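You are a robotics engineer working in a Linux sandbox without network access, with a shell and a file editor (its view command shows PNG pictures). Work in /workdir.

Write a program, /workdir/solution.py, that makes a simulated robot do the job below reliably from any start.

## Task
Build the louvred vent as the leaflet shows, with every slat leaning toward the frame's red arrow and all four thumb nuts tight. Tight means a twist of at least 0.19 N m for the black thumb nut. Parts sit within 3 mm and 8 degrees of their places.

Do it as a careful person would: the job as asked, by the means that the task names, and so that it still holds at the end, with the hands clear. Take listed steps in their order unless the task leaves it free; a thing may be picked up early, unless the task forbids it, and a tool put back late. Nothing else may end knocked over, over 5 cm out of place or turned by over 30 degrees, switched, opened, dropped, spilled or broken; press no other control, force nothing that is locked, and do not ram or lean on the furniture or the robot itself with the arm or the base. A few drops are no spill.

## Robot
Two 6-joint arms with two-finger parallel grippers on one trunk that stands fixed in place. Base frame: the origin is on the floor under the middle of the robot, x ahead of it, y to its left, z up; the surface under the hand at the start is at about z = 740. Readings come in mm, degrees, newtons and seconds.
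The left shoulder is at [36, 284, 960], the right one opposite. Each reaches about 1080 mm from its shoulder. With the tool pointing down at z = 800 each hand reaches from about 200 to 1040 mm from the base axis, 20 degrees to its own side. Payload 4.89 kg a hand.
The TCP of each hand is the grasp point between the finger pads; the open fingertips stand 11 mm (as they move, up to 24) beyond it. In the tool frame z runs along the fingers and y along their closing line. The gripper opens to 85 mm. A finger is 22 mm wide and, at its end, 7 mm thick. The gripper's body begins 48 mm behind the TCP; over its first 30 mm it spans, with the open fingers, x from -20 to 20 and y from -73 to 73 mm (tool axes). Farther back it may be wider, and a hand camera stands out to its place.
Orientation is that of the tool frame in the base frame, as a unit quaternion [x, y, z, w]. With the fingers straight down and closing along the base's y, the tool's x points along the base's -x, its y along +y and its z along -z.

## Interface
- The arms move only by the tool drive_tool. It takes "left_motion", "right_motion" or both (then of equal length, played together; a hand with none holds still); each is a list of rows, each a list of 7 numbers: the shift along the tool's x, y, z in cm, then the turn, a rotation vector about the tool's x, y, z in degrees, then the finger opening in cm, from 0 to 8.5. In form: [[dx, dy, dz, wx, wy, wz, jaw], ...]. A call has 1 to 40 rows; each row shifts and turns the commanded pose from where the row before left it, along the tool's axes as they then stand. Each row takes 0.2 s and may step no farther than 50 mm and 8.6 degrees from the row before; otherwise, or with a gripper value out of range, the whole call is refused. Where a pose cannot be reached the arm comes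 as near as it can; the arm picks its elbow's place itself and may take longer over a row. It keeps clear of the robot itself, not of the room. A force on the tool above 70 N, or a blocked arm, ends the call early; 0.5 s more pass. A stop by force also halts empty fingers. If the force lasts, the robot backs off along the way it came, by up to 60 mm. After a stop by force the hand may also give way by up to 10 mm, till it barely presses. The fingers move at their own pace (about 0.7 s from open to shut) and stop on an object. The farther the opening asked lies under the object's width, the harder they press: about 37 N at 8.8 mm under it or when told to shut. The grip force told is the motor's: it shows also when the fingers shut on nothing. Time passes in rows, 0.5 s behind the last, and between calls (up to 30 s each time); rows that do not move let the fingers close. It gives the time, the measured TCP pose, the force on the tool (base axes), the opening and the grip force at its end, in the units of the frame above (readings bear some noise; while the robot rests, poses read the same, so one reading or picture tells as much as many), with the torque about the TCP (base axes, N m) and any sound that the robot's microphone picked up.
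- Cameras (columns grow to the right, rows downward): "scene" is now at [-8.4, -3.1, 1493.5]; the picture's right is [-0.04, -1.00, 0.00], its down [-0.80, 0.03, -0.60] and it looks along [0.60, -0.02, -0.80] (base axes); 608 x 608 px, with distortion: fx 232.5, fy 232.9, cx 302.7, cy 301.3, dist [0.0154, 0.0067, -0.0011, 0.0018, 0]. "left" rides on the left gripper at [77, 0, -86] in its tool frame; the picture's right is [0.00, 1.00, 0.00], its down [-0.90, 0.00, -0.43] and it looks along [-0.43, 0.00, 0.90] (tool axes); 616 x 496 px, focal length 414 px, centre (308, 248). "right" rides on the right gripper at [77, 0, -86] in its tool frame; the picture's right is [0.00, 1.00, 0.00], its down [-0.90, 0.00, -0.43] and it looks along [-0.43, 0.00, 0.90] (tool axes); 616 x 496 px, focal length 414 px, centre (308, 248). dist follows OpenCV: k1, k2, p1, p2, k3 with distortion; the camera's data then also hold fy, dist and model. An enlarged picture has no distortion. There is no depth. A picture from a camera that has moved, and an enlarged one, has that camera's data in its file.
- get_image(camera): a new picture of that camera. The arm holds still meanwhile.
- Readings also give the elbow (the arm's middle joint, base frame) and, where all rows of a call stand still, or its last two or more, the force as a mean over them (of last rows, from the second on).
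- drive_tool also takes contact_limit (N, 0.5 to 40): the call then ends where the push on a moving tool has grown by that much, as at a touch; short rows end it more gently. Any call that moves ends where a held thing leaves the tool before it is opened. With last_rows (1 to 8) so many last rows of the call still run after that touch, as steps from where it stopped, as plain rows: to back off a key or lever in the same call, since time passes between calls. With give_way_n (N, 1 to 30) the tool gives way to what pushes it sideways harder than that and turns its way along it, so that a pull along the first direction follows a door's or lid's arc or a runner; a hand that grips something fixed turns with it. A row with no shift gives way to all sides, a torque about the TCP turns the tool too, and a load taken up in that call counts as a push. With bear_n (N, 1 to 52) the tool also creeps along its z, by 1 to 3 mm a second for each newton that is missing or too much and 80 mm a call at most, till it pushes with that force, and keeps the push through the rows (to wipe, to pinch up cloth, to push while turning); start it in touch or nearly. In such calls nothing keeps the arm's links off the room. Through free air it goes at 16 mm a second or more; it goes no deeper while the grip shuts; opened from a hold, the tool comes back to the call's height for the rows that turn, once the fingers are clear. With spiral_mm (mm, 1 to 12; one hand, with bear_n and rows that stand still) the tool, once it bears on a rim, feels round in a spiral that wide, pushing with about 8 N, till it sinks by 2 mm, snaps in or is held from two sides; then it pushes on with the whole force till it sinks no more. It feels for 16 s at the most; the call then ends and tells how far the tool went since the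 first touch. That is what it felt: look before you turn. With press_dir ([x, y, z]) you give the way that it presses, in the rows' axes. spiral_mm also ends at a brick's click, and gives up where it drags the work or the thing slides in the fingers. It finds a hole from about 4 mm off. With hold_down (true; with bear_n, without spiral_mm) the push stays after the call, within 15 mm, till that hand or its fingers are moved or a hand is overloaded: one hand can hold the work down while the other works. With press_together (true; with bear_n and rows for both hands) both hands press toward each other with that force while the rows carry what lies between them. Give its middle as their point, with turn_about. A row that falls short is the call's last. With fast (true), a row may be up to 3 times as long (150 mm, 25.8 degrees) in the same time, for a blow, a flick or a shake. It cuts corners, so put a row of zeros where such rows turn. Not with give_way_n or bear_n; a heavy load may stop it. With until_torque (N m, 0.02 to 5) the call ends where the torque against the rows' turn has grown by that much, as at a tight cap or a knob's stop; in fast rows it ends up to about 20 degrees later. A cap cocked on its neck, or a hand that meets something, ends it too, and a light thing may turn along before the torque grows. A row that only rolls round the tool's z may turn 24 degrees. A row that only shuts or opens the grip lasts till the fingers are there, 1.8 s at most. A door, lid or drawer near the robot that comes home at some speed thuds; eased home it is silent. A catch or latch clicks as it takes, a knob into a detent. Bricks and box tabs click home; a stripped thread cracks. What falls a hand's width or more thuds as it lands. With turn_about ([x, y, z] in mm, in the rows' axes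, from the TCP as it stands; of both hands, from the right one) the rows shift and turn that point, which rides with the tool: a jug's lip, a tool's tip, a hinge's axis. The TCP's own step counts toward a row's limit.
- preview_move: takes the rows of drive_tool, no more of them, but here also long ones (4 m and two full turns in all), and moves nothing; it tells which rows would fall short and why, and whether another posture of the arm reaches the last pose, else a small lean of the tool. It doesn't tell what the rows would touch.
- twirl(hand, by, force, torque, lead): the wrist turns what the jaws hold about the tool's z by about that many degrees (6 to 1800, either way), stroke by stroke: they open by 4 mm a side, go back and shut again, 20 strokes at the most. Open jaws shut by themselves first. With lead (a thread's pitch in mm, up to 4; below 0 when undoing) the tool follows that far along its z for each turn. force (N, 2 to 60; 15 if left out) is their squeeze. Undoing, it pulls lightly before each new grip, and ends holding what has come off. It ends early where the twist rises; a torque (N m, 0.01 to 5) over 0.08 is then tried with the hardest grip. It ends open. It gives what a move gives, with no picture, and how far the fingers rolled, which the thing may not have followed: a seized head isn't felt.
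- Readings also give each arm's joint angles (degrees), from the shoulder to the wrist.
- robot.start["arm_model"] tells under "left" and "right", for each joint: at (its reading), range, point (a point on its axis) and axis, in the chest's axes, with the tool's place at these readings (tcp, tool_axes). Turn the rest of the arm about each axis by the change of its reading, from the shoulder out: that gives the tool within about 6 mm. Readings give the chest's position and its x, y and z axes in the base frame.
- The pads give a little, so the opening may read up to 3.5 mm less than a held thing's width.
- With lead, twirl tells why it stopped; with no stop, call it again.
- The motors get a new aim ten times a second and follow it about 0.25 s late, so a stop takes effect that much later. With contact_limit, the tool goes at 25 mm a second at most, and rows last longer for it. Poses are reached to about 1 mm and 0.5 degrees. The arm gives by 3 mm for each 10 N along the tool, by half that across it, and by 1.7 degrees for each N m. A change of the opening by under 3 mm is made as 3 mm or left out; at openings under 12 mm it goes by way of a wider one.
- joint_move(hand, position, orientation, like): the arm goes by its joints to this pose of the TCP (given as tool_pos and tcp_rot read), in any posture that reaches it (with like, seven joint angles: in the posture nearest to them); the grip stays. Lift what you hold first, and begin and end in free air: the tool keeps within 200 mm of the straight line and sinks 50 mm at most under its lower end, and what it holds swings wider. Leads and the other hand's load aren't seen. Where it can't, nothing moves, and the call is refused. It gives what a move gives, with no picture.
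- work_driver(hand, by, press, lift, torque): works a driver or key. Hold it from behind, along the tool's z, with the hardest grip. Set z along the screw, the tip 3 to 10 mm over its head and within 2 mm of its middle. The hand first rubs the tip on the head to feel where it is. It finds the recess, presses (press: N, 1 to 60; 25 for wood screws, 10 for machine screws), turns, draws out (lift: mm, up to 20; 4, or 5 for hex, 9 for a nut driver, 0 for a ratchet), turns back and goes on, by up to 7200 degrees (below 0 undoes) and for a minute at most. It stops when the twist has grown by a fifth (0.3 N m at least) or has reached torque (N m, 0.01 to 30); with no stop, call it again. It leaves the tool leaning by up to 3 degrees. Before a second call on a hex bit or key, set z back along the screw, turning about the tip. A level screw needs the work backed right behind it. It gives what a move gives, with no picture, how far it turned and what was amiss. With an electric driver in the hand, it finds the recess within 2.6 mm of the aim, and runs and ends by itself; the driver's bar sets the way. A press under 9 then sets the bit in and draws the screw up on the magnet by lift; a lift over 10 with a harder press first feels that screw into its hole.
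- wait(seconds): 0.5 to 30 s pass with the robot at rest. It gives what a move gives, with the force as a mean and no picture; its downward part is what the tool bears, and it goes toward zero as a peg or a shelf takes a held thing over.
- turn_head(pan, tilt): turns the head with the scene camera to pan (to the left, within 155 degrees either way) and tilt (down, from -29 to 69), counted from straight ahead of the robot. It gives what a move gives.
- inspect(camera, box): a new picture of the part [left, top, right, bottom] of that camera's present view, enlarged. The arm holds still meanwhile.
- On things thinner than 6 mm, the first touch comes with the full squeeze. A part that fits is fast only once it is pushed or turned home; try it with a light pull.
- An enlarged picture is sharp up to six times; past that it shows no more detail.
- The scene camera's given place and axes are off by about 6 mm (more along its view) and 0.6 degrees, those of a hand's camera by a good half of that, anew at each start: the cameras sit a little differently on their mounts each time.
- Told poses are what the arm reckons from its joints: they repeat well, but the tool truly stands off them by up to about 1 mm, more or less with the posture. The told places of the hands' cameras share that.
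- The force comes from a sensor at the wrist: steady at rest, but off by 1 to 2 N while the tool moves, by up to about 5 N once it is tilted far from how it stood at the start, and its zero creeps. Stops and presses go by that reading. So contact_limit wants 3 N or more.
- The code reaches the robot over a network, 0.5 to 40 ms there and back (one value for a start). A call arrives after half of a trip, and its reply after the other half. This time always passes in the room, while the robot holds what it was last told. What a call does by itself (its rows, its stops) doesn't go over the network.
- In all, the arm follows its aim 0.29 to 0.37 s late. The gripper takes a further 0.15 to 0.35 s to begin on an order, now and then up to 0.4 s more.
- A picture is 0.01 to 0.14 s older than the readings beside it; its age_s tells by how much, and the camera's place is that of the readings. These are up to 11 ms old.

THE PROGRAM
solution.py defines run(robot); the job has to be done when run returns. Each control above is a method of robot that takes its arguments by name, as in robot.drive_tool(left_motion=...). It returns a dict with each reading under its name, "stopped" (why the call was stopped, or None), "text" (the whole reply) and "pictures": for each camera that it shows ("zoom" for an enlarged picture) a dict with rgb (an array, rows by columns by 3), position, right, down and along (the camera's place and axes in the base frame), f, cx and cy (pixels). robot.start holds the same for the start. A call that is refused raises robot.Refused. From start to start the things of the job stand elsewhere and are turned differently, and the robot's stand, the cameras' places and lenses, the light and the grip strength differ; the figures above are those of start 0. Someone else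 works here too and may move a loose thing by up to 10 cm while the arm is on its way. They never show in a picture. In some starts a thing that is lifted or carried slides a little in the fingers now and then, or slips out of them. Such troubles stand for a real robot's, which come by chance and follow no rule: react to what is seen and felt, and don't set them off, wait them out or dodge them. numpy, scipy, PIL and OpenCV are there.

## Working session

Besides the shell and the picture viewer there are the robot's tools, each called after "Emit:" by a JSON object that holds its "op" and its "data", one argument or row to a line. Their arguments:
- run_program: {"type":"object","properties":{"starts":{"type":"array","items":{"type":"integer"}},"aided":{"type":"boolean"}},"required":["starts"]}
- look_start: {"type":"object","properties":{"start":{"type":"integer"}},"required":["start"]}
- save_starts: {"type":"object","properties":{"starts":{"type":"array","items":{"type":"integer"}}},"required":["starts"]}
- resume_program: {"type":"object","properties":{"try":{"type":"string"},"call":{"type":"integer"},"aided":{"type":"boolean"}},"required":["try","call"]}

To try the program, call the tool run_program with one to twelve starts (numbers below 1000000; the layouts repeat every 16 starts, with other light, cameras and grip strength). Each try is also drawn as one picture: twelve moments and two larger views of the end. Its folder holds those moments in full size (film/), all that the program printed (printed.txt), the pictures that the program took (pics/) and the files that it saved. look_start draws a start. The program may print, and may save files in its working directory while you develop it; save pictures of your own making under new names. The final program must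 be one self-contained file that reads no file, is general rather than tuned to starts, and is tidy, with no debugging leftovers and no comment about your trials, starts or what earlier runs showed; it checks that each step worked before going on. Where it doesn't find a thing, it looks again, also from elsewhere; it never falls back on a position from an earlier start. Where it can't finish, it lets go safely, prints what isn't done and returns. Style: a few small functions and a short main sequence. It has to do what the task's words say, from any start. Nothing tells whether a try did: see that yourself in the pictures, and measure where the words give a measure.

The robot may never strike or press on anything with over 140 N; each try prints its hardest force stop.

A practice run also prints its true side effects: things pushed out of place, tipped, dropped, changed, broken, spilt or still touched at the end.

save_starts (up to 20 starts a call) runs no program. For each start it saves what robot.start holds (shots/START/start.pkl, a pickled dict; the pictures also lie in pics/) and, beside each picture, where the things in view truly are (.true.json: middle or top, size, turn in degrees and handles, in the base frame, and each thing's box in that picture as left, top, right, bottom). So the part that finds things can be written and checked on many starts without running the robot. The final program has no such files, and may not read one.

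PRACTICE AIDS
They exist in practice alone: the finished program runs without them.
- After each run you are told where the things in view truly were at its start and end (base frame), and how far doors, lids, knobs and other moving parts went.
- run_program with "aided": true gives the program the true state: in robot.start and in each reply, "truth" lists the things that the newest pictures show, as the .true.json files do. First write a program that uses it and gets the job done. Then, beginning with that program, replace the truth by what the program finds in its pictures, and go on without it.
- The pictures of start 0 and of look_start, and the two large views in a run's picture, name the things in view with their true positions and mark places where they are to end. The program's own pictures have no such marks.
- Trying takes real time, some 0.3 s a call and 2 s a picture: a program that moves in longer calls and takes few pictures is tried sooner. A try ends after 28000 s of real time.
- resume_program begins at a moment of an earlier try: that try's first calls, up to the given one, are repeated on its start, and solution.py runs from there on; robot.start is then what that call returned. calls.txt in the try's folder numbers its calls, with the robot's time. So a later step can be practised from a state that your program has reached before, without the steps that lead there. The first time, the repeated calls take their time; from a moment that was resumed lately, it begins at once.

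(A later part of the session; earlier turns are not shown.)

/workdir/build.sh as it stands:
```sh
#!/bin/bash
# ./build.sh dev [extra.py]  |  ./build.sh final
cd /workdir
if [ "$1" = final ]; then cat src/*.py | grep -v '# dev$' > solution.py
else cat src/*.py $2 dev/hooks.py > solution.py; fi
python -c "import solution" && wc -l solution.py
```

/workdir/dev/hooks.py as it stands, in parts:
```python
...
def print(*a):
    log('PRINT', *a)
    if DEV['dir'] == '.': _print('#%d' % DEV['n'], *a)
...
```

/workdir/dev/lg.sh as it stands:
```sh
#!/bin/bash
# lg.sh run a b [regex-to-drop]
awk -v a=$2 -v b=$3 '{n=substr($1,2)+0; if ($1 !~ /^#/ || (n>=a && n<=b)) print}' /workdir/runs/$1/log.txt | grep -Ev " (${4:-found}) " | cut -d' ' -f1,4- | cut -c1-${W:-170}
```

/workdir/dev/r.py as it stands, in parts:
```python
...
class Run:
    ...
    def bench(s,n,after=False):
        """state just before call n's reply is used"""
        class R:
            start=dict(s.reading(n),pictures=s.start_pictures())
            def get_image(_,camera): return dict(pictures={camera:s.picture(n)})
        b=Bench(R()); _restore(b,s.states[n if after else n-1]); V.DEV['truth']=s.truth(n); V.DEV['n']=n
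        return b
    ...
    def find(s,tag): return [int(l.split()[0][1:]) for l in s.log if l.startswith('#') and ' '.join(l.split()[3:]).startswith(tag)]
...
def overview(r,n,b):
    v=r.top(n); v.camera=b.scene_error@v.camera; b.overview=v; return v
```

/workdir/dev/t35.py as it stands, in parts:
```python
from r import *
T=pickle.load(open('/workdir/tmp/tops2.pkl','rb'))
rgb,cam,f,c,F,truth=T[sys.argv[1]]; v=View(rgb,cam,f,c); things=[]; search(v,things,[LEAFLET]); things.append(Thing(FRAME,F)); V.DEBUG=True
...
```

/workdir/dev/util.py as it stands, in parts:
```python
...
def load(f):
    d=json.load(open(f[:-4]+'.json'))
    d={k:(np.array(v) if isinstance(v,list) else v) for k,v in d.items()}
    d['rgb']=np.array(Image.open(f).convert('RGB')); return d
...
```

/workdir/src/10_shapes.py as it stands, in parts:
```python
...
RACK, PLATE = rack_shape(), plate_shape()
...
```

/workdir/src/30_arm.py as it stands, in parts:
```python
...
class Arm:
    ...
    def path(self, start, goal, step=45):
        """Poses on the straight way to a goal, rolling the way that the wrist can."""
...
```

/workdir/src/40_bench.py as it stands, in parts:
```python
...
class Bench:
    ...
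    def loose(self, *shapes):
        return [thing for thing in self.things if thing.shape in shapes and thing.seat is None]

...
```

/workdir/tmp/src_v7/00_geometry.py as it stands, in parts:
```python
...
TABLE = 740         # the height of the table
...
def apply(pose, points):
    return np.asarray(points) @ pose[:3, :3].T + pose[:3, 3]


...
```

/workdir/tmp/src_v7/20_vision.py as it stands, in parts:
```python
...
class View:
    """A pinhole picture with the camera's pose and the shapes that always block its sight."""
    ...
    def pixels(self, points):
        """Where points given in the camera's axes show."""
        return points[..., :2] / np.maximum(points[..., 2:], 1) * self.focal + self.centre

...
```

Emit:
{"op": "run_program", "data": {
  "starts": [1008,1010,1013,1014,1015,1016,1017,1018,1019,1020,1023,1012]
}}

```text
start 1008: the program ran to its end; ended at 1901 s after 720 calls; force stops 0; side effects: none; picture: runs/031_start1008/film.png
truly, at the start (base frame, mm): vent frame middle [744.0, -106.0, 771.0], turned -93.0 degrees; slotted comb middle [536.0, 230.0, 750.0], turned -95.0 degrees; slotted comb middle [601.0, 220.0, 750.0], turned -92.0 degrees; louvre slat middle [621.0, 430.0, 744.0], turned 157.0 degrees; louvre slat middle [913.0, 299.0, 744.0], turned 3.0 degrees; louvre slat middle [775.0, 267.0, 769.0], turned 90.0 degrees; louvre slat middle [775.0, 223.0, 769.0], turned -90.0 degrees; louvre slat middle [775.0, 193.0, 769.0], turned -90.0 degrees; louvre slat middle [887.0, 60.0, 744.0], turned -12.0 degrees; louvre slat middle [542.0, -24.0, 744.0], turned -157.0 degrees; louvre slat middle [732.0, 73.0, 752.0], turned 102.0 degrees; spacer sleeve middle [555.0, -148.0, 763.0], turned -162.0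 degrees; spacer sleeve middle [600.0, -148.0, 763.0], turned 129.0 degrees; spacer sleeve middle [521.0, -174.0, 763.0], turned 72.0 degrees; spacer sleeve middle [802.0, -346.0, 763.0], turned 9.0 degrees; finger guard middle [799.0, -493.0, 751.0], turned -26.0 degrees
truly, at the end (base frame, mm): vent frame middle [744.0, -106.0, 771.0], turned -93.0 degrees; slotted comb middle [801.0, -108.0, 752.0], turned -93.0 degrees; slotted comb middle [686.0, -102.0, 752.0], turned 87.0 degrees; louvre slat middle [745.0, -80.0, 768.0], turned -93.0 degrees; louvre slat middle [743.0, -122.0, 768.0], turned -93.0 degrees; louvre slat middle [747.0, -38.0, 768.0], turned -93.0 degrees; louvre slat middle [740.0, -185.0, 768.0], turned -93.0 degrees; louvre slat middle [746.0, -59.0, 768.0], turned -93.0 degrees; louvre slat middle [741.0, -164.0, 768.0], turned -93.0 degrees; louvre slat middle [744.0, -101.0, 768.0], turned -93.0 degrees; louvre slat middle [743.0, -143.0, 768.0], turned -93.0 degrees; spacer sleeve middle [797.0, -212.0, 767.0], turned -52.0 degrees; spacer sleeve middle [691.0, 1.0, 767.0], turned -95.0 degrees; finger guard middle [744.0, -105.0, 801.0], turned -93.0 degrees; black thumb nut middle [806.0, -5.0, 800.0], turned -158.0 degrees; black thumb nut middle [691.0, 1.0, 800.0], turned -5.0 degrees
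#136 Looking again: the slat has slipped out
#260 Looking again: a slat had to be slid clear first
#305 Looking again: a slat had to be slid clear first
#389 Looking again: the sleeve has slipped out
#720 The vent is built and its nuts are tight.

start 1010: the program ran to its end; ended at 1750 s after 633 calls; force stops 0; side effects: none; picture: runs/031_start1010/film.png
truly, at the start (base frame, mm): vent frame middle [675.0, -76.0, 771.0], turned -102.0 degrees; slotted comb middle [513.0, 237.0, 750.0], turned -84.0 degrees; slotted comb middle [594.0, 213.0, 750.0], turned -94.0 degrees; louvre slat middle [725.0, 327.0, 769.0], turned 90.0 degrees; louvre slat middle [707.0, 297.0, 769.0], turned 90.0 degrees; louvre slat middle [725.0, 410.0, 744.0], turned -89.0 degrees; louvre slat middle [725.0, 223.0, 769.0], turned -90.0 degrees; louvre slat middle [725.0, 193.0, 769.0], turned -90.0 degrees; louvre slat middle [447.0, 146.0, 744.0], turned -176.0 degrees; louvre slat middle [725.0, 133.0, 769.0], turned -90.0 degrees; louvre slat middle [725.0, 103.0, 769.0], turned -90.0 degrees; spacer sleeve middle [458.0, -333.0, 763.0], turned -98.0 degrees; spacer sleeve middle [572.0, -505.0, 763.0], turned -179.0 degrees; spacer sleeve middle [468.0, -165.0, 763.0], turned -66.0 degrees; spacer sleeve middle [664.0, -245.0, 763.0], turned 166.0 degrees; finger guard middle [801.0, -421.0, 751.0], turned -167.0 degrees
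truly, at the end (base frame, mm): vent frame middle [674.0, -78.0, 771.0], turned -102.0 degrees; slotted comb middle [731.0, -90.0, 752.0], turned -101.0 degrees; slotted comb middle [617.0, -66.0, 752.0], turned 78.0 degrees; louvre slat middle [667.0, -116.0, 768.0], turned -102.0 degrees; louvre slat middle [671.0, -95.0, 768.0], turned -102.0 degrees; louvre slat middle [657.0, -157.0, 768.0], turned -102.0 degrees; louvre slat middle [680.0, -54.0, 768.0], turned -102.0 degrees; louvre slat middle [675.0, -74.0, 768.0], turned -102.0 degrees; louvre slat middle [661.0, -136.0, 768.0], turned -102.0 degrees; louvre slat middle [688.0, -13.0, 768.0], turned -102.0 degrees; louvre slat middle [684.0, -33.0, 768.0], turned -102.0 degrees; spacer sleeve middle [596.0, -168.0, 767.0], turned 41.0 degrees; spacer sleeve middle [752.0, 12.0, 767.0], turned -33.0 degrees; spacer sleeve middle [709.0, -192.0, 767.0], turned 162.0 degrees; spacer sleeve middle [638.0, 36.0, 767.0], turned -56.0 degrees; finger guard middle [673.0, -78.0, 801.0], turned 78.0 degrees
#422 Looking again: the fingers have no hold of the guard
#633 The vent is built and its nuts are tight.

start 1013: the program ran to its end; ended at 1913 s after 659 calls; force stops 0; side effects: none; picture: runs/031_start1013/film.png
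truly, at the start (base frame, mm): vent frame middle [725.0, -26.0, 771.0], turned -89.0 degrees; slotted comb middle [563.0, 231.0, 750.0], turned 92.0 degrees; slotted comb middle [625.0, 243.0, 750.0], turned -86.0 degrees; louvre slat middle [775.0, 377.0, 769.0], turned 90.0 degrees; louvre slat middle [775.0, 347.0, 769.0], turned 90.0 degrees; louvre slat middle [862.0, 303.0, 767.0], turned -92.0 degrees; louvre slat middle [775.0, 273.0, 769.0], turned -90.0 degrees; louvre slat middle [717.0, 482.0, 744.0], turned 49.0 degrees; louvre slat middle [503.0, 199.0, 744.0], turned -174.0 degrees; louvre slat middle [896.0, -51.0, 744.0], turned 24.0 degrees; louvre slat middle [775.0, 153.0, 769.0], turned -90.0 degrees; spacer sleeve middle [637.0, -449.0, 746.0], turned 1.0 degrees; spacer sleeve middle [614.0, -23.0, 763.0], turned 22.0 degrees; spacer sleeve middle [859.0, -161.0, 763.0], turned 151.0 degrees; spacer sleeve middle [681.0, -323.0, 763.0], turned -159.0 degrees; finger guard middle [824.0, -312.0, 751.0], turned -95.0 degrees
truly, at the end (base frame, mm): vent frame middle [725.0, -26.0, 771.0], turned -89.0 degrees; slotted comb middle [668.0, -27.0, 752.0], turned 91.0 degrees; slotted comb middle [783.0, -24.0, 752.0], turned -89.0 degrees; louvre slat middle [724.0, 41.0, 768.0], turned -89.0 degrees; louvre slat middle [725.0, -1.0, 768.0], turned -89.0 degrees; louvre slat middle [728.0, -85.0, 768.0], turned -89.0 degrees; louvre slat middle [725.0, 20.0, 768.0], turned -89.0 degrees; louvre slat middle [726.0, -43.0, 768.0], turned -89.0 degrees; louvre slat middle [725.0, -64.0, 768.0], turned -89.0 degrees; louvre slat middle [728.0, -106.0, 768.0], turned -89.0 degrees; louvre slat middle [726.0, -22.0, 768.0], turned -89.0 degrees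; spacer sleeve middle [780.0, 79.0, 767.0], turned 24.0 degrees; spacer sleeve middle [665.0, 76.0, 767.0], turned 37.0 degrees; finger guard middle [726.0, -27.0, 801.0], turned 91.0 degrees; black thumb nut middle [781.0, 79.0, 800.0], turned 111.0 degrees; black thumb nut middle [670.0, -131.0, 800.0], turned -24.0 degrees
#659 The vent is built and its nuts are tight.

start 1014: the program ran to its end; ended at 1933 s after 622 calls; force stops 0; side effects: none; picture: runs/031_start1014/film.png
truly, at the start (base frame, mm): vent frame middle [768.0, -87.0, 771.0], turned 176.0 degrees; slotted comb middle [629.0, 156.0, 750.0], turned -92.0 degrees; slotted comb middle [674.0, 142.0, 750.0], turned -92.0 degrees; louvre slat middle [591.0, 101.0, 744.0], turned -4.0 degrees; louvre slat middle [978.0, 238.0, 744.0], turned -103.0 degrees; louvre slat middle [711.0, 282.0, 744.0], turned -178.0 degrees; louvre slat middle [825.0, 173.0, 769.0], turned -90.0 degrees; louvre slat middle [825.0, 143.0, 769.0], turned -90.0 degrees; louvre slat middle [825.0, 113.0, 769.0], turned -90.0 degrees; louvre slat middle [825.0, 83.0, 769.0], turned -90.0 degrees; louvre slat middle [825.0, 53.0, 769.0], turned -90.0 degrees; spacer sleeve middle [619.0, -240.0, 763.0], turned -177.0 degrees; spacer sleeve middle [577.0, -94.0, 763.0], turned 58.0 degrees; spacer sleeve middle [657.0, -584.0, 763.0], turned -54.0 degrees; spacer sleeve middle [726.0, -304.0, 763.0], turned -68.0 degrees; finger guard middle [868.0, -438.0, 751.0], turned -98.0 degrees
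truly, at the end (base frame, mm): vent frame middle [754.0, -87.0, 771.0], turned 176.0 degrees; slotted comb middle [750.0, -144.0, 752.0], turned -4.0 degrees; slotted comb middle [758.0, -28.0, 752.0], turned 176.0 degrees; louvre slat middle [716.0, -83.0, 768.0], turned 176.0 degrees; louvre slat middle [674.0, -80.0, 768.0], turned 176.0 degrees; louvre slat middle [695.0, -82.0, 768.0], turned 176.0 degrees; louvre slat middle [800.0, -90.0, 768.0], turned 176.0 degrees; louvre slat middle [779.0, -88.0, 768.0], turned 176.0 degrees; louvre slat middle [758.0, -87.0, 768.0], turned 176.0 degrees; louvre slat middle [737.0, -85.0, 768.0], turned 176.0 degrees; louvre slat middle [821.0, -90.0, 768.0], turned 176.0 degrees; spacer sleeve middle [863.0, -36.0, 767.0], turned -116.0 degrees; spacer sleeve middle [647.0, -137.0, 767.0], turned 108.0 degrees; spacer sleeve middle [655.0, -21.0, 767.0], turned 93.0 degrees; finger guard middle [755.0, -87.0, 801.0], turned -4.0 degrees; black thumb nut middle [647.0, -137.0, 800.0], turned -105.0 degrees
#622 The vent is built and its nuts are tight.

start 1015: the program ran to its end; ended at 1755 s after 612 calls; force stops 0; side effects: none; picture: runs/031_start1015/film.png
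truly, at the start (base frame, mm): vent frame middle [637.0, -129.0, 771.0], turned -88.0 degrees; slotted comb middle [485.0, 153.0, 750.0], turned -108.0 degrees; slotted comb middle [561.0, 195.0, 750.0], turned -92.0 degrees; louvre slat middle [659.0, 383.0, 744.0], turned 70.0 degrees; louvre slat middle [733.0, 83.0, 769.0], turned -90.0 degrees; louvre slat middle [675.0, 217.0, 769.0], turned 90.0 degrees; louvre slat middle [675.0, 173.0, 769.0], turned -90.0 degrees; louvre slat middle [675.0, 143.0, 769.0], turned -90.0 degrees; louvre slat middle [747.0, -140.0, 744.0], turned -175.0 degrees; louvre slat middle [455.0, -84.0, 744.0], turned -14.0 degrees; louvre slat middle [675.0, 53.0, 769.0], turned -90.0 degrees; spacer sleeve middle [487.0, -219.0, 763.0], turned 66.0 degrees; spacer sleeve middle [521.0, -115.0, 763.0], turned 63.0 degrees; spacer sleeve middle [424.0, -325.0, 763.0], turned 86.0 degrees; spacer sleeve middle [510.0, -76.0, 763.0], turned -137.0 degrees; finger guard middle [747.0, -534.0, 751.0], turned -14.0 degrees
truly, at the end (base frame, mm): vent frame middle [636.0, -127.0, 771.0], turned -89.0 degrees; slotted comb middle [694.0, -126.0, 752.0], turned 91.0 degrees; slotted comb middle [579.0, -128.0, 752.0], turned 91.0 degrees; louvre slat middle [637.0, -207.0, 768.0], turned -89.0 degrees; louvre slat middle [637.0, -165.0, 768.0], turned -89.0 degrees; louvre slat middle [636.0, -81.0, 768.0], turned -89.0 degrees; louvre slat middle [637.0, -102.0, 768.0], turned -89.0 degrees; louvre slat middle [636.0, -123.0, 768.0], turned -89.0 degrees; louvre slat middle [636.0, -60.0, 768.0], turned -89.0 degrees; louvre slat middle [637.0, -186.0, 768.0], turned -89.0 degrees; louvre slat middle [638.0, -144.0, 768.0], turned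 -89.0 degrees; spacer sleeve middle [695.0, -230.0, 767.0], turned -81.0 degrees; spacer sleeve middle [693.0, -22.0, 767.0], turned -113.0 degrees; spacer sleeve middle [576.0, -25.0, 767.0], turned -33.0 degrees; finger guard middle [636.0, -127.0, 801.0], turned -89.0 degrees; black thumb nut middle [696.0, -230.0, 800.0], turned 21.0 degrees
#612 The vent is built and its nuts are tight.

start 1016: the program ran to its end; ended at 1904 s after 730 calls; force stops 0; side effects: none; picture: runs/031_start1016/film.png
truly, at the start (base frame, mm): vent frame middle [793.0, -199.0, 771.0], turned -89.0 degrees; slotted comb middle [612.0, 231.0, 750.0], turned -81.0 degrees; slotted comb middle [678.0, 124.0, 750.0], turned -93.0 degrees; louvre slat middle [825.0, 227.0, 769.0], turned 90.0 degrees; louvre slat middle [713.0, 87.0, 744.0], turned 175.0 degrees; louvre slat middle [825.0, 167.0, 769.0], turned 90.0 degrees; louvre slat middle [825.0, 123.0, 769.0], turned -90.0 degrees; louvre slat middle [825.0, 93.0, 769.0], turned -90.0 degrees; louvre slat middle [825.0, 63.0, 769.0], turned -90.0 degrees; louvre slat middle [802.0, 297.0, 744.0], turned 107.0 degrees; louvre slat middle [825.0, 3.0, 769.0], turned -90.0 degrees; spacer sleeve middle [593.0, -200.0, 763.0], turned -146.0 degrees; spacer sleeve middle [660.0, -659.0, 763.0], turned 34.0 degrees; spacer sleeve middle [616.0, -241.0, 763.0], turned 127.0 degrees; spacer sleeve middle [630.0, -155.0, 763.0], turned -28.0 degrees; finger guard middle [836.0, -501.0, 751.0], turned -74.0 degrees
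truly, at the end (base frame, mm): vent frame middle [793.0, -200.0, 771.0], turned -89.0 degrees; slotted comb middle [735.0, -202.0, 752.0], turned -89.0 degrees; slotted comb middle [851.0, -200.0, 752.0], turned 91.0 degrees; louvre slat middle [794.0, -281.0, 768.0], turned -89.0 degrees; louvre slat middle [793.0, -218.0, 768.0], turned -89.0 degrees; louvre slat middle [794.0, -260.0, 768.0], turned -89.0 degrees; louvre slat middle [794.0, -239.0, 768.0], turned -89.0 degrees; louvre slat middle [794.0, -197.0, 768.0], turned -89.0 degrees; louvre slat middle [793.0, -176.0, 768.0], turned -89.0 degrees; louvre slat middle [793.0, -155.0, 768.0], turned -89.0 degrees; louvre slat middle [792.0, -134.0, 768.0], turned -89.0 degrees; spacer sleeve middle [737.0, -305.0, 767.0], turned -110.0 degrees; finger guard middle [794.0, -201.0, 801.0], turned -89.0 degrees; black thumb nut middle [852.0, -304.0, 800.0], turned 68.0 degrees; black thumb nut middle [736.0, -305.0, 800.0], turned -139.0 degrees; black thumb nut middle [734.0, -97.0, 800.0], turned -101.0 degrees
#221 Looking again: the slat does not sit in its place
#317 Looking again: the slat has slipped out
#351 Looking again: a slat had to be set down on its way
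#459 Looking again: the sleeve has slipped out
#730 The vent is built and its nuts are tight.

start 1017: the program ran to its end; ended at 1802 s after 624 calls; force stops 0; side effects: none; picture: runs/031_start1017/film.png
truly, at the start (base frame, mm): vent frame middle [665.0, -132.0, 771.0], turned -91.0 degrees; slotted comb middle [503.0, 102.0, 750.0], turned -85.0 degrees; slotted comb middle [569.0, 173.0, 750.0], turned -87.0 degrees; louvre slat middle [725.0, 277.0, 769.0], turned 90.0 degrees; louvre slat middle [725.0, 247.0, 769.0], turned 90.0 degrees; louvre slat middle [833.0, -182.0, 744.0], turned -5.0 degrees; louvre slat middle [725.0, 173.0, 769.0], turned -90.0 degrees; louvre slat middle [689.0, 349.0, 744.0], turned 77.0 degrees; louvre slat middle [725.0, 113.0, 769.0], turned -90.0 degrees; louvre slat middle [725.0, 83.0, 769.0], turned -90.0 degrees; louvre slat middle [725.0, 53.0, 769.0], turned -90.0 degrees; spacer sleeve middle [547.0, -379.0, 769.0], turned 57.0 degrees; spacer sleeve middle [540.0, -270.0, 763.0], turned 4.0 degrees; spacer sleeve middle [525.0, -106.0, 763.0], turned -149.0 degrees; spacer sleeve middle [646.0, -301.0, 763.0], turned -76.0 degrees; finger guard middle [824.0, -464.0, 751.0], turned -180.0 degrees
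truly, at the end (base frame, mm): vent frame middle [664.0, -132.0, 771.0], turned -92.0 degrees; slotted comb middle [722.0, -133.0, 752.0], turned -92.0 degrees; slotted comb middle [606.0, -130.0, 752.0], turned -92.0 degrees; louvre slat middle [665.0, -107.0, 768.0], turned -92.0 degrees; louvre slat middle [665.0, -86.0, 768.0], turned -92.0 degrees; louvre slat middle [662.0, -212.0, 768.0], turned -92.0 degrees; louvre slat middle [666.0, -65.0, 768.0], turned -92.0 degrees; louvre slat middle [663.0, -191.0, 768.0], turned -92.0 degrees; louvre slat middle [665.0, -128.0, 768.0], turned -92.0 degrees; louvre slat middle [664.0, -149.0, 768.0], turned -92.0 degrees; louvre slat middle [664.0, -170.0, 768.0], turned -92.0 degrees; spacer sleeve middle [725.0, -29.0, 767.0], turned -50.0 degrees; spacer sleeve middle [720.0, -237.0, 767.0], turned -178.0 degrees; spacer sleeve middle [604.0, -234.0, 767.0], turned 17.0 degrees; finger guard middle [664.0, -132.0, 801.0], turned 88.0 degrees; black thumb nut middle [725.0, -29.0, 800.0], turned -16.0 degrees
#624 The vent is built and its nuts are tight.

start 1018: the program ran to its end; ended at 1836 s after 669 calls; force stops 0; side effects: none; picture: runs/031_start1018/film.png
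truly, at the start (base frame, mm): vent frame middle [754.0, -92.0, 771.0], turned 25.0 degrees; slotted comb middle [553.0, 181.0, 750.0], turned -80.0 degrees; slotted comb middle [636.0, 275.0, 750.0], turned -92.0 degrees; louvre slat middle [743.0, 416.0, 744.0], turned -178.0 degrees; louvre slat middle [775.0, 297.0, 769.0], turned 90.0 degrees; louvre slat middle [775.0, 267.0, 769.0], turned 90.0 degrees; louvre slat middle [797.0, 391.0, 745.0], turned 168.0 degrees; louvre slat middle [775.0, 193.0, 769.0], turned -90.0 degrees; louvre slat middle [775.0, 163.0, 769.0], turned -90.0 degrees; louvre slat middle [775.0, 133.0, 769.0], turned -90.0 degrees; louvre slat middle [775.0, 103.0, 769.0], turned -90.0 degrees; spacer sleeve middle [520.0, -386.0, 763.0], turned -20.0 degrees; spacer sleeve middle [611.0, -518.0, 763.0], turned 156.0 degrees; spacer sleeve middle [589.0, -275.0, 769.0], turned -46.0 degrees; spacer sleeve middle [558.0, -176.0, 763.0], turned 178.0 degrees; finger guard middle [841.0, -451.0, 751.0], turned 109.0 degrees
truly, at the end (base frame, mm): vent frame middle [753.0, -92.0, 771.0], turned 25.0 degrees; slotted comb middle [778.0, -144.0, 752.0], turned -155.0 degrees; slotted comb middle [728.0, -39.0, 752.0], turned -155.0 degrees; louvre slat middle [826.0, -57.0, 768.0], turned 25.0 degrees; louvre slat middle [693.0, -120.0, 768.0], turned 25.0 degrees; louvre slat middle [712.0, -111.0, 768.0], turned 25.0 degrees; louvre slat middle [807.0, -67.0, 768.0], turned 25.0 degrees; louvre slat middle [731.0, -102.0, 768.0], turned 25.0 degrees; louvre slat middle [750.0, -94.0, 768.0], turned 25.0 degrees; louvre slat middle [769.0, -85.0, 768.0], turned 25.0 degrees; louvre slat middle [788.0, -76.0, 768.0], turned 25.0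 degrees; spacer sleeve middle [822.0, 6.0, 767.0], turned -116.0 degrees; spacer sleeve middle [684.0, -189.0, 767.0], turned -178.0 degrees; spacer sleeve middle [634.0, -83.0, 767.0], turned -75.0 degrees; spacer sleeve middle [871.0, -100.0, 767.0], turned -176.0 degrees; finger guard middle [752.0, -92.0, 801.0], turned 25.0 degrees
#76 Looking again: the fingers met something on their way down
#476 Looking again: the nut has slipped out
#669 The vent is built and its nuts are tight.

start 1019: the program ran to its end; ended at 2225 s after 807 calls; force stops 0; side effects: none; picture: runs/031_start1019/film.png
truly, at the start (base frame, mm): vent frame middle [867.0, -40.0, 771.0], turned -90.0 degrees; slotted comb middle [654.0, -3.0, 750.0], turned -93.0 degrees; slotted comb middle [731.0, 246.0, 750.0], turned -74.0 degrees; louvre slat middle [826.0, 509.0, 744.0], turned 94.0 degrees; louvre slat middle [875.0, 347.0, 769.0], turned 90.0 degrees; louvre slat middle [974.0, 136.0, 757.0], turned 98.0 degrees; louvre slat middle [875.0, 273.0, 769.0], turned -90.0 degrees; louvre slat middle [627.0, 354.0, 744.0], turned 170.0 degrees; louvre slat middle [875.0, 213.0, 769.0], turned -90.0 degrees; louvre slat middle [875.0, 183.0, 769.0], turned -90.0 degrees; louvre slat middle [1045.0, 362.0, 744.0], turned 91.0 degrees; spacer sleeve middle [793.0, -257.0, 763.0], turned -71.0 degrees; spacer sleeve middle [796.0, -425.0, 763.0], turned 72.0 degrees; spacer sleeve middle [774.0, -486.0, 763.0], turned -128.0 degrees; spacer sleeve middle [620.0, -358.0, 763.0], turned 136.0 degrees; finger guard middle [913.0, -383.0, 751.0], turned 85.0 degrees
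truly, at the end (base frame, mm): vent frame middle [814.0, -41.0, 771.0], turned -91.0 degrees; slotted comb middle [757.0, -41.0, 752.0], turned 89.0 degrees; slotted comb middle [872.0, -42.0, 752.0], turned -90.0 degrees; louvre slat middle [815.0, -38.0, 768.0], turned -90.0 degrees; louvre slat middle [813.0, -59.0, 768.0], turned -90.0 degrees; louvre slat middle [815.0, -101.0, 768.0], turned -90.0 degrees; louvre slat middle [815.0, 25.0, 768.0], turned -90.0 degrees; louvre slat middle [816.0, 4.0, 768.0], turned -90.0 degrees; louvre slat middle [814.0, -17.0, 768.0], turned -90.0 degrees; louvre slat middle [815.0, -80.0, 768.0], turned -90.0 degrees; louvre slat middle [815.0, -122.0, 768.0], turned -90.0 degrees; spacer sleeve middle [874.0, 62.0, 767.0], turned 96.0 degrees; spacer sleeve middle [757.0, 63.0, 767.0], turned 98.0 degrees; finger guard middle [814.0, -41.0, 801.0], turned -90.0 degrees; black thumb nut middle [871.0, -146.0, 800.0], turned 44.0 degrees; black thumb nut middle [755.0, -145.0, 800.0], turned -39.0 degrees
#186 Looking again: the fingers have no hold of the slat
#208 Looking again: the fingers have no hold of the slat
#307 Looking again: a slat had to be set down on its way
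#360 Looking again: a slat had to be set down on its way
#527 Looking again: the sleeve does not go in
#807 The vent is built and its nuts are tight.

start 1020: the program ran to its end; ended at 3966 s after 1098 calls; force stops 0; side effects: vent blade on the floor; picture: runs/031_start1020/film.png
truly, at the start (base frame, mm): vent frame middle [672.0, -35.0, 771.0], turned -174.0 degrees; slotted comb middle [611.0, 348.0, 750.0], turned 80.0 degrees; slotted comb middle [674.0, 255.0, 750.0], turned -88.0 degrees; louvre slat middle [935.0, 447.0, 744.0], turned -10.0 degrees; louvre slat middle [825.0, 347.0, 769.0], turned 90.0 degrees; louvre slat middle [740.0, 463.0, 744.0], turned 124.0 degrees; louvre slat middle [825.0, 273.0, 769.0], turned -90.0 degrees; louvre slat middle [825.0, 243.0, 769.0], turned -90.0 degrees; louvre slat middle [710.0, 288.0, 744.0], turned -178.0 degrees; louvre slat middle [825.0, 183.0, 769.0], turned -90.0 degrees; louvre slat middle [801.0, 122.0, 747.0], turned 119.0 degrees; spacer sleeve middle [637.0, -316.0, 769.0], turned -42.0 degrees; spacer sleeve middle [843.0, -31.0, 763.0], turned 161.0 degrees; spacer sleeve middle [577.0, -363.0, 763.0], turned -48.0 degrees; spacer sleeve middle [677.0, -259.0, 769.0], turned 64.0 degrees; finger guard middle [899.0, -384.0, 751.0], turned -164.0 degrees
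truly, at the end (base frame, mm): vent frame middle [672.0, -35.0, 771.0], turned -174.0 degrees; slotted comb middle [677.0, -93.0, 752.0], turned -174.0 degrees; slotted comb middle [666.0, 22.0, 752.0], turned -174.0 degrees; louvre slat middle [613.0, -42.0, 768.0], turned -174.0 degrees; louvre slat middle [738.0, -29.0, 768.0], turned -174.0 degrees; louvre slat middle [655.0, -38.0, 768.0], turned -174.0 degrees; louvre slat middle [717.0, -31.0, 768.0], turned -174.0 degrees; louvre slat middle [696.0, -33.0, 768.0], turned -174.0 degrees; louvre slat middle [633.0, -39.0, 768.0], turned -174.0 degrees; louvre slat middle [675.0, -35.0, 768.0], turned -174.0 degrees; louvre slat middle [776.0, -367.0, 4.0], turned 46.0 degrees; spacer sleeve middle [637.0, -316.0, 769.0], turned -42.0 degrees; spacer sleeve middle [843.0, -31.0, 763.0], turned 161.0 degrees; spacer sleeve middle [577.0, -363.0, 763.0], turned -48.0 degrees; spacer sleeve middle [677.0, -259.0, 769.0], turned 64.0 degrees; finger guard middle [899.0, -384.0, 751.0], turned -164.0 degrees
#283 Looking again: a slat had to be slid clear first
#304 Looking again: the slat has slipped out
#337 Looking again: a slat had to be set down on its way
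#489 Looking again: no loose slat is in sight
#641 Looking again: no loose slat is in sight
#793 Looking again: no loose slat is in sight
#945 Looking again: no loose slat is in sight
#1097 Looking again: no loose slat is in sight
#1098 Not done: 1 x slat to put in place.
#1098 Not done: 4 x sleeve to put in place.
#1098 Not done: 1 x guard to put in place.
#1098 Not done: 4 x nut to put in place.
#1098 Not done: 4 x nut to tighten.

start 1023: the program ran to its end; ended at 1854 s after 670 calls; force stops 0; side effects: none; picture: runs/031_start1023/film.png
truly, at the start (base frame, mm): vent frame middle [636.0, -65.0, 771.0], turned -88.0 degrees; slotted comb middle [453.0, 279.0, 750.0], turned -100.0 degrees; slotted comb middle [521.0, 204.0, 750.0], turned -85.0 degrees; louvre slat middle [675.0, 327.0, 769.0], turned 90.0 degrees; louvre slat middle [675.0, 297.0, 769.0], turned 90.0 degrees; louvre slat middle [573.0, 453.0, 744.0], turned 133.0 degrees; louvre slat middle [786.0, 64.0, 744.0], turned 0.0 degrees; louvre slat middle [636.0, 223.0, 768.0], turned -90.0 degrees; louvre slat middle [675.0, 163.0, 769.0], turned -90.0 degrees; louvre slat middle [675.0, 133.0, 769.0], turned -90.0 degrees; louvre slat middle [794.0, -108.0, 744.0], turned -8.0 degrees; spacer sleeve middle [541.0, -575.0, 763.0], turned 24.0 degrees; spacer sleeve middle [421.0, -354.0, 763.0], turned 95.0 degrees; spacer sleeve middle [707.0, -234.0, 763.0], turned -80.0 degrees; spacer sleeve middle [522.0, -334.0, 769.0], turned -102.0 degrees; finger guard middle [718.0, -466.0, 751.0], turned -78.0 degrees
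truly, at the end (base frame, mm): vent frame middle [635.0, -65.0, 771.0], turned -88.0 degrees; slotted comb middle [693.0, -64.0, 752.0], turned 92.0 degrees; slotted comb middle [577.0, -68.0, 752.0], turned -88.0 degrees; louvre slat middle [636.0, -104.0, 768.0], turned -88.0 degrees; louvre slat middle [635.0, -62.0, 768.0], turned -88.0 degrees; louvre slat middle [636.0, -83.0, 768.0], turned -88.0 degrees; louvre slat middle [636.0, -125.0, 768.0], turned -88.0 degrees; louvre slat middle [633.0, -20.0, 768.0], turned -88.0 degrees; louvre slat middle [633.0, 1.0, 768.0], turned -88.0 degrees; louvre slat middle [634.0, -41.0, 768.0], turned -88.0 degrees; louvre slat middle [638.0, -146.0, 768.0], turned -88.0 degrees; spacer sleeve middle [696.0, -168.0, 767.0], turned -108.0 degrees; spacer sleeve middle [581.0, -171.0, 767.0], turned 8.0 degrees; spacer sleeve middle [574.0, 37.0, 767.0], turned 58.0 degrees; spacer sleeve middle [690.0, 40.0, 767.0], turned 72.0 degrees; finger guard middle [636.0, -66.0, 801.0], turned -88.0 degrees
#54 Looking again: the comb has slipped out
#243 Looking again: the slat has slipped out
#670 The vent is built and its nuts are tight.

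start 1012: the program ran to its end; ended at 1822 s after 640 calls; force stops 0; side effects: none; picture: runs/031_start1012/film.png
truly, at the start (base frame, mm): vent frame middle [601.0, -26.0, 771.0], turned 81.0 degrees; slotted comb middle [541.0, 250.0, 750.0], turned 95.0 degrees; slotted comb middle [622.0, 249.0, 750.0], turned -90.0 degrees; louvre slat middle [775.0, 377.0, 769.0], turned 90.0 degrees; louvre slat middle [788.0, 466.0, 744.0], turned -148.0 degrees; louvre slat middle [678.0, 343.0, 744.0], turned 7.0 degrees; louvre slat middle [775.0, 273.0, 769.0], turned -90.0 degrees; louvre slat middle [775.0, 243.0, 769.0], turned -90.0 degrees; louvre slat middle [775.0, 213.0, 769.0], turned -90.0 degrees; louvre slat middle [793.0, 67.0, 744.0], turned 135.0 degrees; louvre slat middle [775.0, 153.0, 769.0], turned -90.0 degrees; spacer sleeve middle [525.0, -216.0, 763.0], turned 16.0 degrees; spacer sleeve middle [516.0, -308.0, 763.0], turned 22.0 degrees; spacer sleeve middle [681.0, -342.0, 763.0], turned 71.0 degrees; spacer sleeve middle [826.0, -102.0, 763.0], turned 15.0 degrees; finger guard middle [787.0, -325.0, 751.0], turned -92.0 degrees
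truly, at the end (base frame, mm): vent frame middle [599.0, -25.0, 771.0], turned 81.0 degrees; slotted comb middle [541.0, -15.0, 752.0], turned -100.0 degrees; slotted comb middle [656.0, -35.0, 752.0], turned 80.0 degrees; louvre slat middle [591.0, -70.0, 768.0], turned 80.0 degrees; louvre slat middle [605.0, 13.0, 768.0], turned 80.0 degrees; louvre slat middle [601.0, -8.0, 768.0], turned 80.0 degrees; louvre slat middle [588.0, -91.0, 768.0], turned 80.0 degrees; louvre slat middle [595.0, -49.0, 768.0], turned 80.0 degrees; louvre slat middle [599.0, -29.0, 768.0], turned 80.0 degrees; louvre slat middle [610.0, 33.0, 768.0], turned 80.0 degrees; louvre slat middle [612.0, 54.0, 768.0], turned 80.0 degrees; spacer sleeve middle [525.0, -118.0, 767.0], turned -31.0 degrees; finger guard middle [598.0, -25.0, 801.0], turned -100.0 degrees; black thumb nut middle [558.0, 87.0, 800.0], turned 33.0 degrees; black thumb nut middle [639.0, -137.0, 800.0], turned 102.0 degrees; black thumb nut middle [673.0, 68.0, 800.0], turned -130.0 degrees
#160 Looking again: the slat has slipped out
#640 The vent is built and its nuts are tight.
```

```bash
cd /workdir; ./build.sh final; cd dev; W=210 ./lg.sh 031_start1020 268 350 'found|overview'; ls ../runs/031_start1020 | grep -E 'v0(2[7-9]|3[0-4])'; python - <<'EOF'
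import pickle,numpy as np
c=pickle.load(open('/workdir/runs/031_start1020/calls.pkl','rb'))
for i in range(326,339):
    n,k,r=c[i]; s='left' if 'left_motion' in k else 'right'; m=np.array(k.get(s+'_motion',[[0]*7]))
    print(i,n,s,len(m),m[:,:6].sum(0).round(1),m[-1,6].round(2),{a:b for a,b in k.items() if 'motion' not in a and a!='press_dir'},r.get(s+'_tool_pos'),r.get(s+'_force'),r.get(s+'_grip_width'),[l for l in r['text'].split('\n') if 'ound' in l or 'thud' in l])
EOF
```

```text
1611 solution.py
#271 frame -0.4 -1.0 -0.0 -0.0 -0.0 0.1 0.48 frame [671.1 -35.8 740. ] yaw -174.4 tilt 0.0 pitch -0.0
#271 seat [0.95 1.07 0.71] [0.34 2.36 0.35] 0.70 slat [611.9 -42.8 768.7] yaw -174.0 tilt 2.4 pitch 0.3
#271 ===== slat [79.65  0.   28.  ]
#271 plan 6.13 [slat [800.2 120.5 746. ] yaw 122.5 tilt 62.1 pitch -0.7 m0.79 left [60.    6.15 10.11] [ 0.  0. -1.] [2 20 2.00 True]]
#275 inspect slat [800.1 120.7 746.5] yaw 123.3 tilt 62.6 pitch -2.1 0.80
#275 plan 10.02 [slat [800.1 120.7 746.5] yaw 123.3 tilt 62.6 pitch -2.1 m0.79 left [60.    6.15 10.11] [ 0.  0. -1.] [2 20 2.00 True]]
#275 slide [-29.85  26.63   0.  ] [800.14 120.68 775.03]
#279 at grip [ 0.35  0.42 -0.07] [0.8 0.1 0.5]
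#280 pressed [800.3 121.1 774. ] [-0.6  0.7  4.5]
#281 slid [771.1 147.9 769.2] [ 1.6 -0.8  1.8]
#283 PRINT Looking again: a slat had to be slid clear first
#292 survey leaflet:1 frame:1 guard:1 pin plate:1 rack:1 comb:0 slat:1 nut:4 sleeve:4
#292 ===== slat [79.65  0.   28.  ]
#292 plan 8.34 [slat [797.3 128.9 745.3] yaw 133.9 tilt 62.3 pitch -0.6 m0.74 left [60.    6.15 10.11] [ 0.  0. -1.] [2 16 4.00 True]]
#296 inspect slat [795.1 128.1 747.1] yaw 135.3 tilt 62.5 pitch -2.4 0.79
#296 plan 5.88 [slat [795.1 128.1 747.1] yaw 135.3 tilt 62.5 pitch -2.4 m0.74 left [60.    6.15 10.11] [ 0.  0. -1.] [2 20 2.00 True]]
#298 last look slat [795.3 128.2 747.3] yaw 135.3 tilt 62.3 pitch -2.5 0.80
#301 at grip [ 0.4  -0.64 -0.57] [-0.2  0.1  0.4]
#302 gripped 2.0 [0.7 0.  3.5]
#303 lifted 2.0 [ 0.8  0.4 -0.7] [-0.03  0.06  0.  ]
#304 PRINT Looking again: the slat has slipped out
#310 look for slat [797.3 119.  748.2] yaw 146.1 tilt 71.4 pitch 0.5 0.87
#319 survey leaflet:1 frame:1 guard:1 pin plate:1 rack:1 comb:0 slat:1 nut:4 sleeve:4
#319 ===== slat [79.65  0.   28.  ]
#319 plan 4.66 [slat [798.3 119.7 748.2] yaw 145.9 tilt 71.4 pitch 0.5 left [60.    6.15 10.11] [ 0.  0. -1.] [2 20 2.00 True]]
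#323 inspect slat [797.1 118.7 748.9] yaw 146.3 tilt 71.5 pitch 0.2 0.79
#323 plan 4.70 [slat [797.1 118.7 748.9] yaw 146.3 tilt 71.5 pitch 0.2 left [60.    6.15 10.11] [ 0.  0. -1.] [2 20 2.00 True]]
#325 last look slat [797.2 119.  749.1] yaw 146.3 tilt 71.1 pitch 0.1 0.84
#328 at grip [-0.03 -0.22  0.46] [-0.9  0.3  0.8]
#329 gripped 12.8 [-0.4  0.4  3.1]
#330 lifted 12.8 [ 0.8  0.5 -1.2] [-0.05  0.08 -0.01]
#330 set down slat [450.    0.  748.7] yaw 0.0 tilt 50.0 pitch 0.0 [ 0.37  0.01 -0.93]
#334 lowered, short by -8.46 [ 1.2  1.3 -2.1] [-0.24  0.05 -0.06]
#337 PRINT Looking again: a slat had to be set down on its way
#346 survey leaflet:1 frame:1 guard:1 pin plate:1 rack:1 comb:0 slat:0 nut:4 sleeve:4
#346 ===== slat [79.65  0.   28.  ]
v0271_seat.jpg
v0275_inspect.jpg
v0292_survey.jpg
v0296_inspect.jpg
v0298_last.jpg
v0310_lookfor.jpg
v0319_survey.jpg
v0323_inspect.jpg
v0325_last.jpg
v0346_survey.jpg
326 drive_tool left 1 [0. 0. 0. 0. 0. 0.] 2.0 {} [844.0, 160.1, 845.8] [0.1, -0.9, -0.1] 20.0 []
327 drive_tool left 11 [ 0.  -0.   5.3  0.   0.4  0. ] 2.0 {'contact_limit': 8} [844.1, 159.9, 793.1] [-0.5, 0.5, 0.2] 20.0 []
328 drive_tool left 10 [ 0.  -0.   2.3 -0.  -0.   0. ] 2.0 {'contact_limit': 6} [844.2, 159.8, 770.1] [-0.9, 0.3, 0.8] 20.0 []
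329 drive_tool left 10 [0. 0. 0. 0. 0. 0.] 0.0 {'bear_n': 3} [844.1, 159.9, 769.2] [-0.4, 0.4, 3.1] 12.8 []
330 drive_tool left 5 [ 0.   0.  -1.4  0.  -0.  -0. ] 0.0 {'contact_limit': 15} [843.5, 159.8, 781.8] [0.8, 0.5, -1.2] 12.8 []
331 drive_tool left 26 [ 26.2 -24.2 -10.2  -5.1 -15.5 146.2] 0.0 {} [427.5, -59.5, 808.2] [0.3, 1.9, -0.9] 12.8 []
332 drive_tool left 7 [-0.1 -0.9  2.3  0.2 -0.1  0.1] 0.0 {'contact_limit': 6} [427.1, -59.5, 784.1] [0.3, 1.6, -1.8] 12.8 []
333 drive_tool left 9 [-0.  -0.4  1.   0.  -0.  -0. ] 0.0 {'contact_limit': 4.1} [427.1, -59.7, 773.3] [1.3, 1.8, -1.6] 12.8 []
334 drive_tool left 13 [-0.  -0.5  1.2  0.  -0.  -0. ] 0.0 {'contact_limit': 4.0} [426.8, -59.7, 760.3] [1.2, 1.3, -2.1] 12.8 []
335 drive_tool left 4 [ 0.   0.4 -1.   0.  -0.  -0. ] 0.0 {} [426.8, -59.8, 771.5] [0.9, 2.0, -2.3] 12.8 []
336 drive_tool left 1 [0. 0. 0. 0. 0. 0.] 3.08 {} [426.8, -59.8, 771.6] [0.5, 1.9, -1.5] 30.4 ['heard: thud, thud']
337 drive_tool left 4 [-0. -0. -3.  0. -0. -0.] 3.08 {} [415.9, -59.7, 799.5] [0.2, 1.8, -1.7] 30.4 []
338 drive_tool left 18 [ 37.5  48.1 -23.6  13.8  13.3 -90.1] 3.08 {} [479.2, 580.1, 1058.2] [0.6, -0.8, 0.5] 30.4 []
```

View /workdir/runs/031_start1020/v0319_survey.jpg

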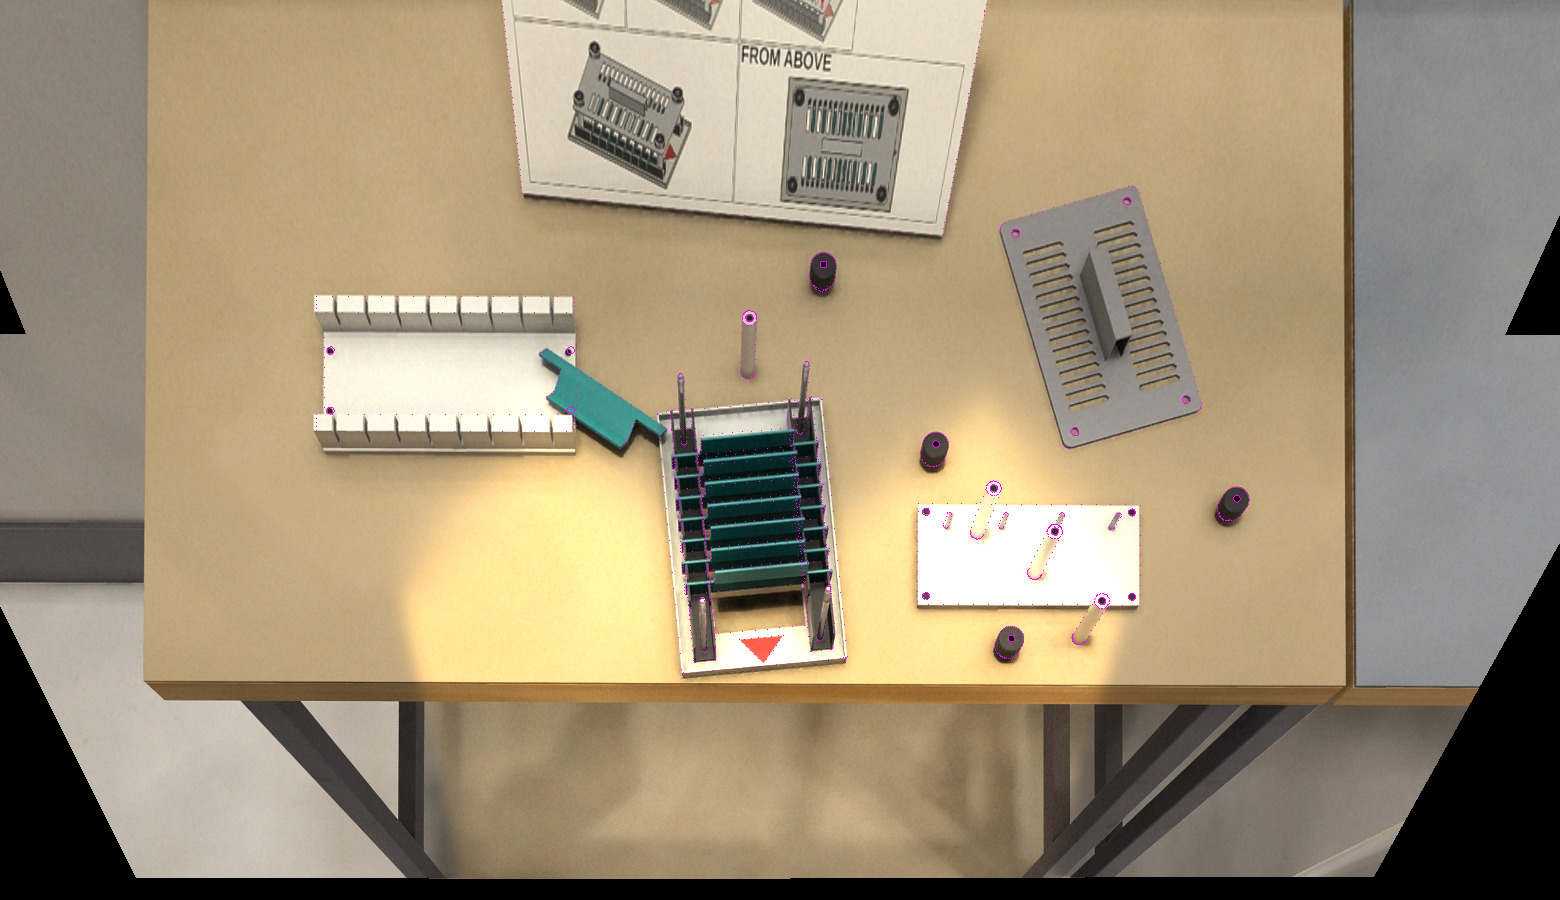

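```bash
cd /workdir/dev; export OMP_NUM_THREADS=1 PYTHONPATH=.:$PYTHONPATH; grep -h -A2 'set down' ../runs/028_start300/log.txt | grep -v PRINT | cut -c1-120 | head -12; cat > t37.py <<'EOF'
# cache first overview of every run with states
from r import *
os.makedirs('/workdir/tmp/tops',exist_ok=True)
for d in sorted(glob.glob('/workdir/runs/0[23]*')):
    name=os.path.basename(d); f=f'/workdir/tmp/tops/{name}.pkl'
    if os.path.exists(f) or name[:3] not in('021','022','023','031'): continue
    try:
        r=Run(name); n=r.find('survey')[0]; b=r.bench(n,True); v=overview(r,n,b)
        pickle.dump((v.rgb.astype('f2'),v.camera,v.focal,v.centre,b.loose(RACK)[0].pose),open(f,'wb'))
    except Exception as e: print(name,repr(e))
EOF
python t37.py; ls ../tmp/tops | wc -l; cat > t38.py <<'EOF'
from r import *
ims=[]
for f in sorted(glob.glob('/workdir/tmp/tops/*.pkl')):
    rgb,cam,foc,cen,rack=pickle.load(open(f,'rb')); v=View(rgb,cam,foc,cen)
    row=int(v.pixels(apply(inv(cam),[rack[0,3]-305,0,TABLE]))[1])
    strip=v.rgb[row+6:row+13,300:1250].reshape(-1,3); top=v.rgb[row-25:row-8,300:1250].reshape(-1,3)
    q=lambda a:np.percentile(a[:,2]/(a[:,0]+1),[5,50,95])
    print(os.path.basename(f)[:-4].ljust(14),int(rack[0,3]),row,'face',q(strip),'top',q(top))
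    ims.append(cv2.resize(np.pad(v.rgb,((0,100),(0,0),(0,0)))[row-40:row+60].clip(0,255).astype('u1'),None,fx=.5,fy=.5,interpolation=cv2.INTER_AREA))
ims+=[0*ims[0]]*(len(ims)%2)
Image.fromarray(np.hstack([np.vstack(ims[:len(ims)//2]),np.vstack(ims[len(ims)//2:])])).save('/workdir/tmp/m.png')
EOF
python t38.py
```

```text
#332 893s c501 set down comb [610.  240.  754.9] yaw 0.0 tilt 48.0 pitch 0.0 [ 0.67 -0.08 -0.74]
#333 900s c502 FORCED DROP comb 17 42 [-16.22 -85.43 111.37]
--
#420 1034s c532 set down comb [610.  240.  754.9] yaw 0.0 tilt 48.0 pitch 0.0 [ 0.67  0.03 -0.74]
#427 1043s c536 look for comb [671.8 -82.8 757.5] yaw 130.1 tilt 89.0 pitch 1.1 (true [ 0.2 -0.2 -0.5] y40 t87) 0.69
--
#447 1085s c551 set down comb [610.  240.  754.9] yaw 0.0 tilt 48.0 pitch 0.0 [ 0.67  0.03 -0.74]
#451 1099s c551 stopped [597.2 282.8 769.3] [ 0.8  2.9 -0.2] 19.7 the force on the tool change
#452 1100s c551 lowered, short by -3.67 [ 0.8  2.7 -0.5] [-0.47  0.04 -0.17]
#464 1109s c552 overview frame 0.44
#464 1109s c554 survey leaflet:1 frame:1 guard:1 pin plate:1 rack:1 comb:1 slat:8 nut:4 sleeve:4
--
023_start300 IndexError('list index out of range')
41
021_start48    775 747 face [0.52 0.83 0.97] top [0.51 0.65 0.68]
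021_start50    725 789 face [0.46 0.82 0.91] top [0.62 0.65 1.8 ]
021_start51    676 833 face [0.59 0.82 0.92] top [0.64 0.65 0.67]
021_start54    825 691 face [0.42 0.5  0.79] top [0.61 0.65 0.67]
021_start55    675 833 face [0.66 0.84 0.97] top [0.64 0.66 0.67]
021_start56    827 682 face [0.5  0.56 0.87] top [0.59 0.65 0.67]
021_start57    726 776 face [0.5  0.79 0.92] top [0.64 0.65 0.67]
021_start58    775 717 face [0.48 0.64 0.9 ] top [0.51 0.65 0.67]
021_start60    826 663 face [0.43 0.51 0.81] top [0.64 0.65 0.7 ]
021_start61    724 771 face [0.42 0.73 0.89] top [0.55 0.65 0.66]
021_start62    725 780 face [0.56 0.85 0.97] top [0.64 0.66 0.68]
021_start63    675 819 face [0.53 0.8  0.91] top [0.46 0.65 0.66]
022_start200   826 674 face [0.34 0.41 0.76] top [0.54 0.56 0.64]
022_start201   726 781 face [0.52 0.82 0.93] top [0.63 0.65 0.67]
022_start203   876 628 face [0.36 0.46 0.52] top [0.57 0.65 0.66]
022_start205   725 773 face [0.52 0.86 0.98] top [0.64 0.66 0.68]
022_start207   676 824 face [0.53 0.78 0.89] top [0.62 0.64 0.66]
022_start209   776 735 face [0.4  0.54 0.93] top [0.5  0.65 0.68]
022_start211   676 836 face [0.78 0.88 0.98] top [0.64 0.66 0.67]
022_start212   775 725 face [0.42 0.55 0.92] top [0.51 0.65 0.67]
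023_start301   725 781 face [0.51 0.81 0.94] top [0.55 0.66 0.67]
023_start307   675 825 face [0.53 0.82 0.92] top [0.47 0.65 0.67]
023_start400   776 718 face [0.46 0.68 0.87] top [0.47 0.64 0.66]
023_start401   775 718 face [0.42 0.53 0.9 ] top [0.64 0.65 0.67]
023_start404   775 735 face [0.43 0.67 0.88] top [0.6  0.62 0.66]
023_start500   775 729 face [0.52 0.76 0.99] top [0.63 0.66 0.68]
023_start501   774 726 face [0.45 0.72 0.92] top [0.57 0.65 1.65]
023_start503   675 831 face [0.78 0.87 1.01] top [0.64 0.65 0.67]
023_start505   725 784 face [0.54 0.83 0.93] top [0.64 0.66 0.68]
031_start1008  775 719 face [0.39 0.59 0.81] top [0.52 0.58 0.65]
031_start1010  724 785 face [0.45 0.82 0.95] top [0.54 0.65 2.02]
031_start1012  775 732 face [0.45 0.59 0.89] top [0.64 0.65 0.67]
031_start1013  774 720 face [0.49 0.78 0.93] top [0.49 0.65 1.91]
031_start1014  825 681 face [0.46 0.53 0.81] top [0.63 0.65 0.67]
031_start1015  675 825 face [0.68 0.79 0.89] top [0.61 0.64 0.67]
031_start1016  825 675 face [0.48 0.56 0.82] top [0.64 0.66 0.67]
031_start1017  725 771 face [0.4  0.73 0.91] top [0.55 0.64 0.66]
031_start1018  777 725 face [0.47 0.55 0.89] top [0.64 0.66 0.68]
031_start1019  876 634 face [0.46 0.53 0.87] top [0.53 0.65 0.67]
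031_start1020  825 691 face [0.34 0.42 0.71] top [0.53 0.55 0.66]
031_start1023  675 822 face [0.54 0.84 0.95] top [0.48 0.65 0.66]
```

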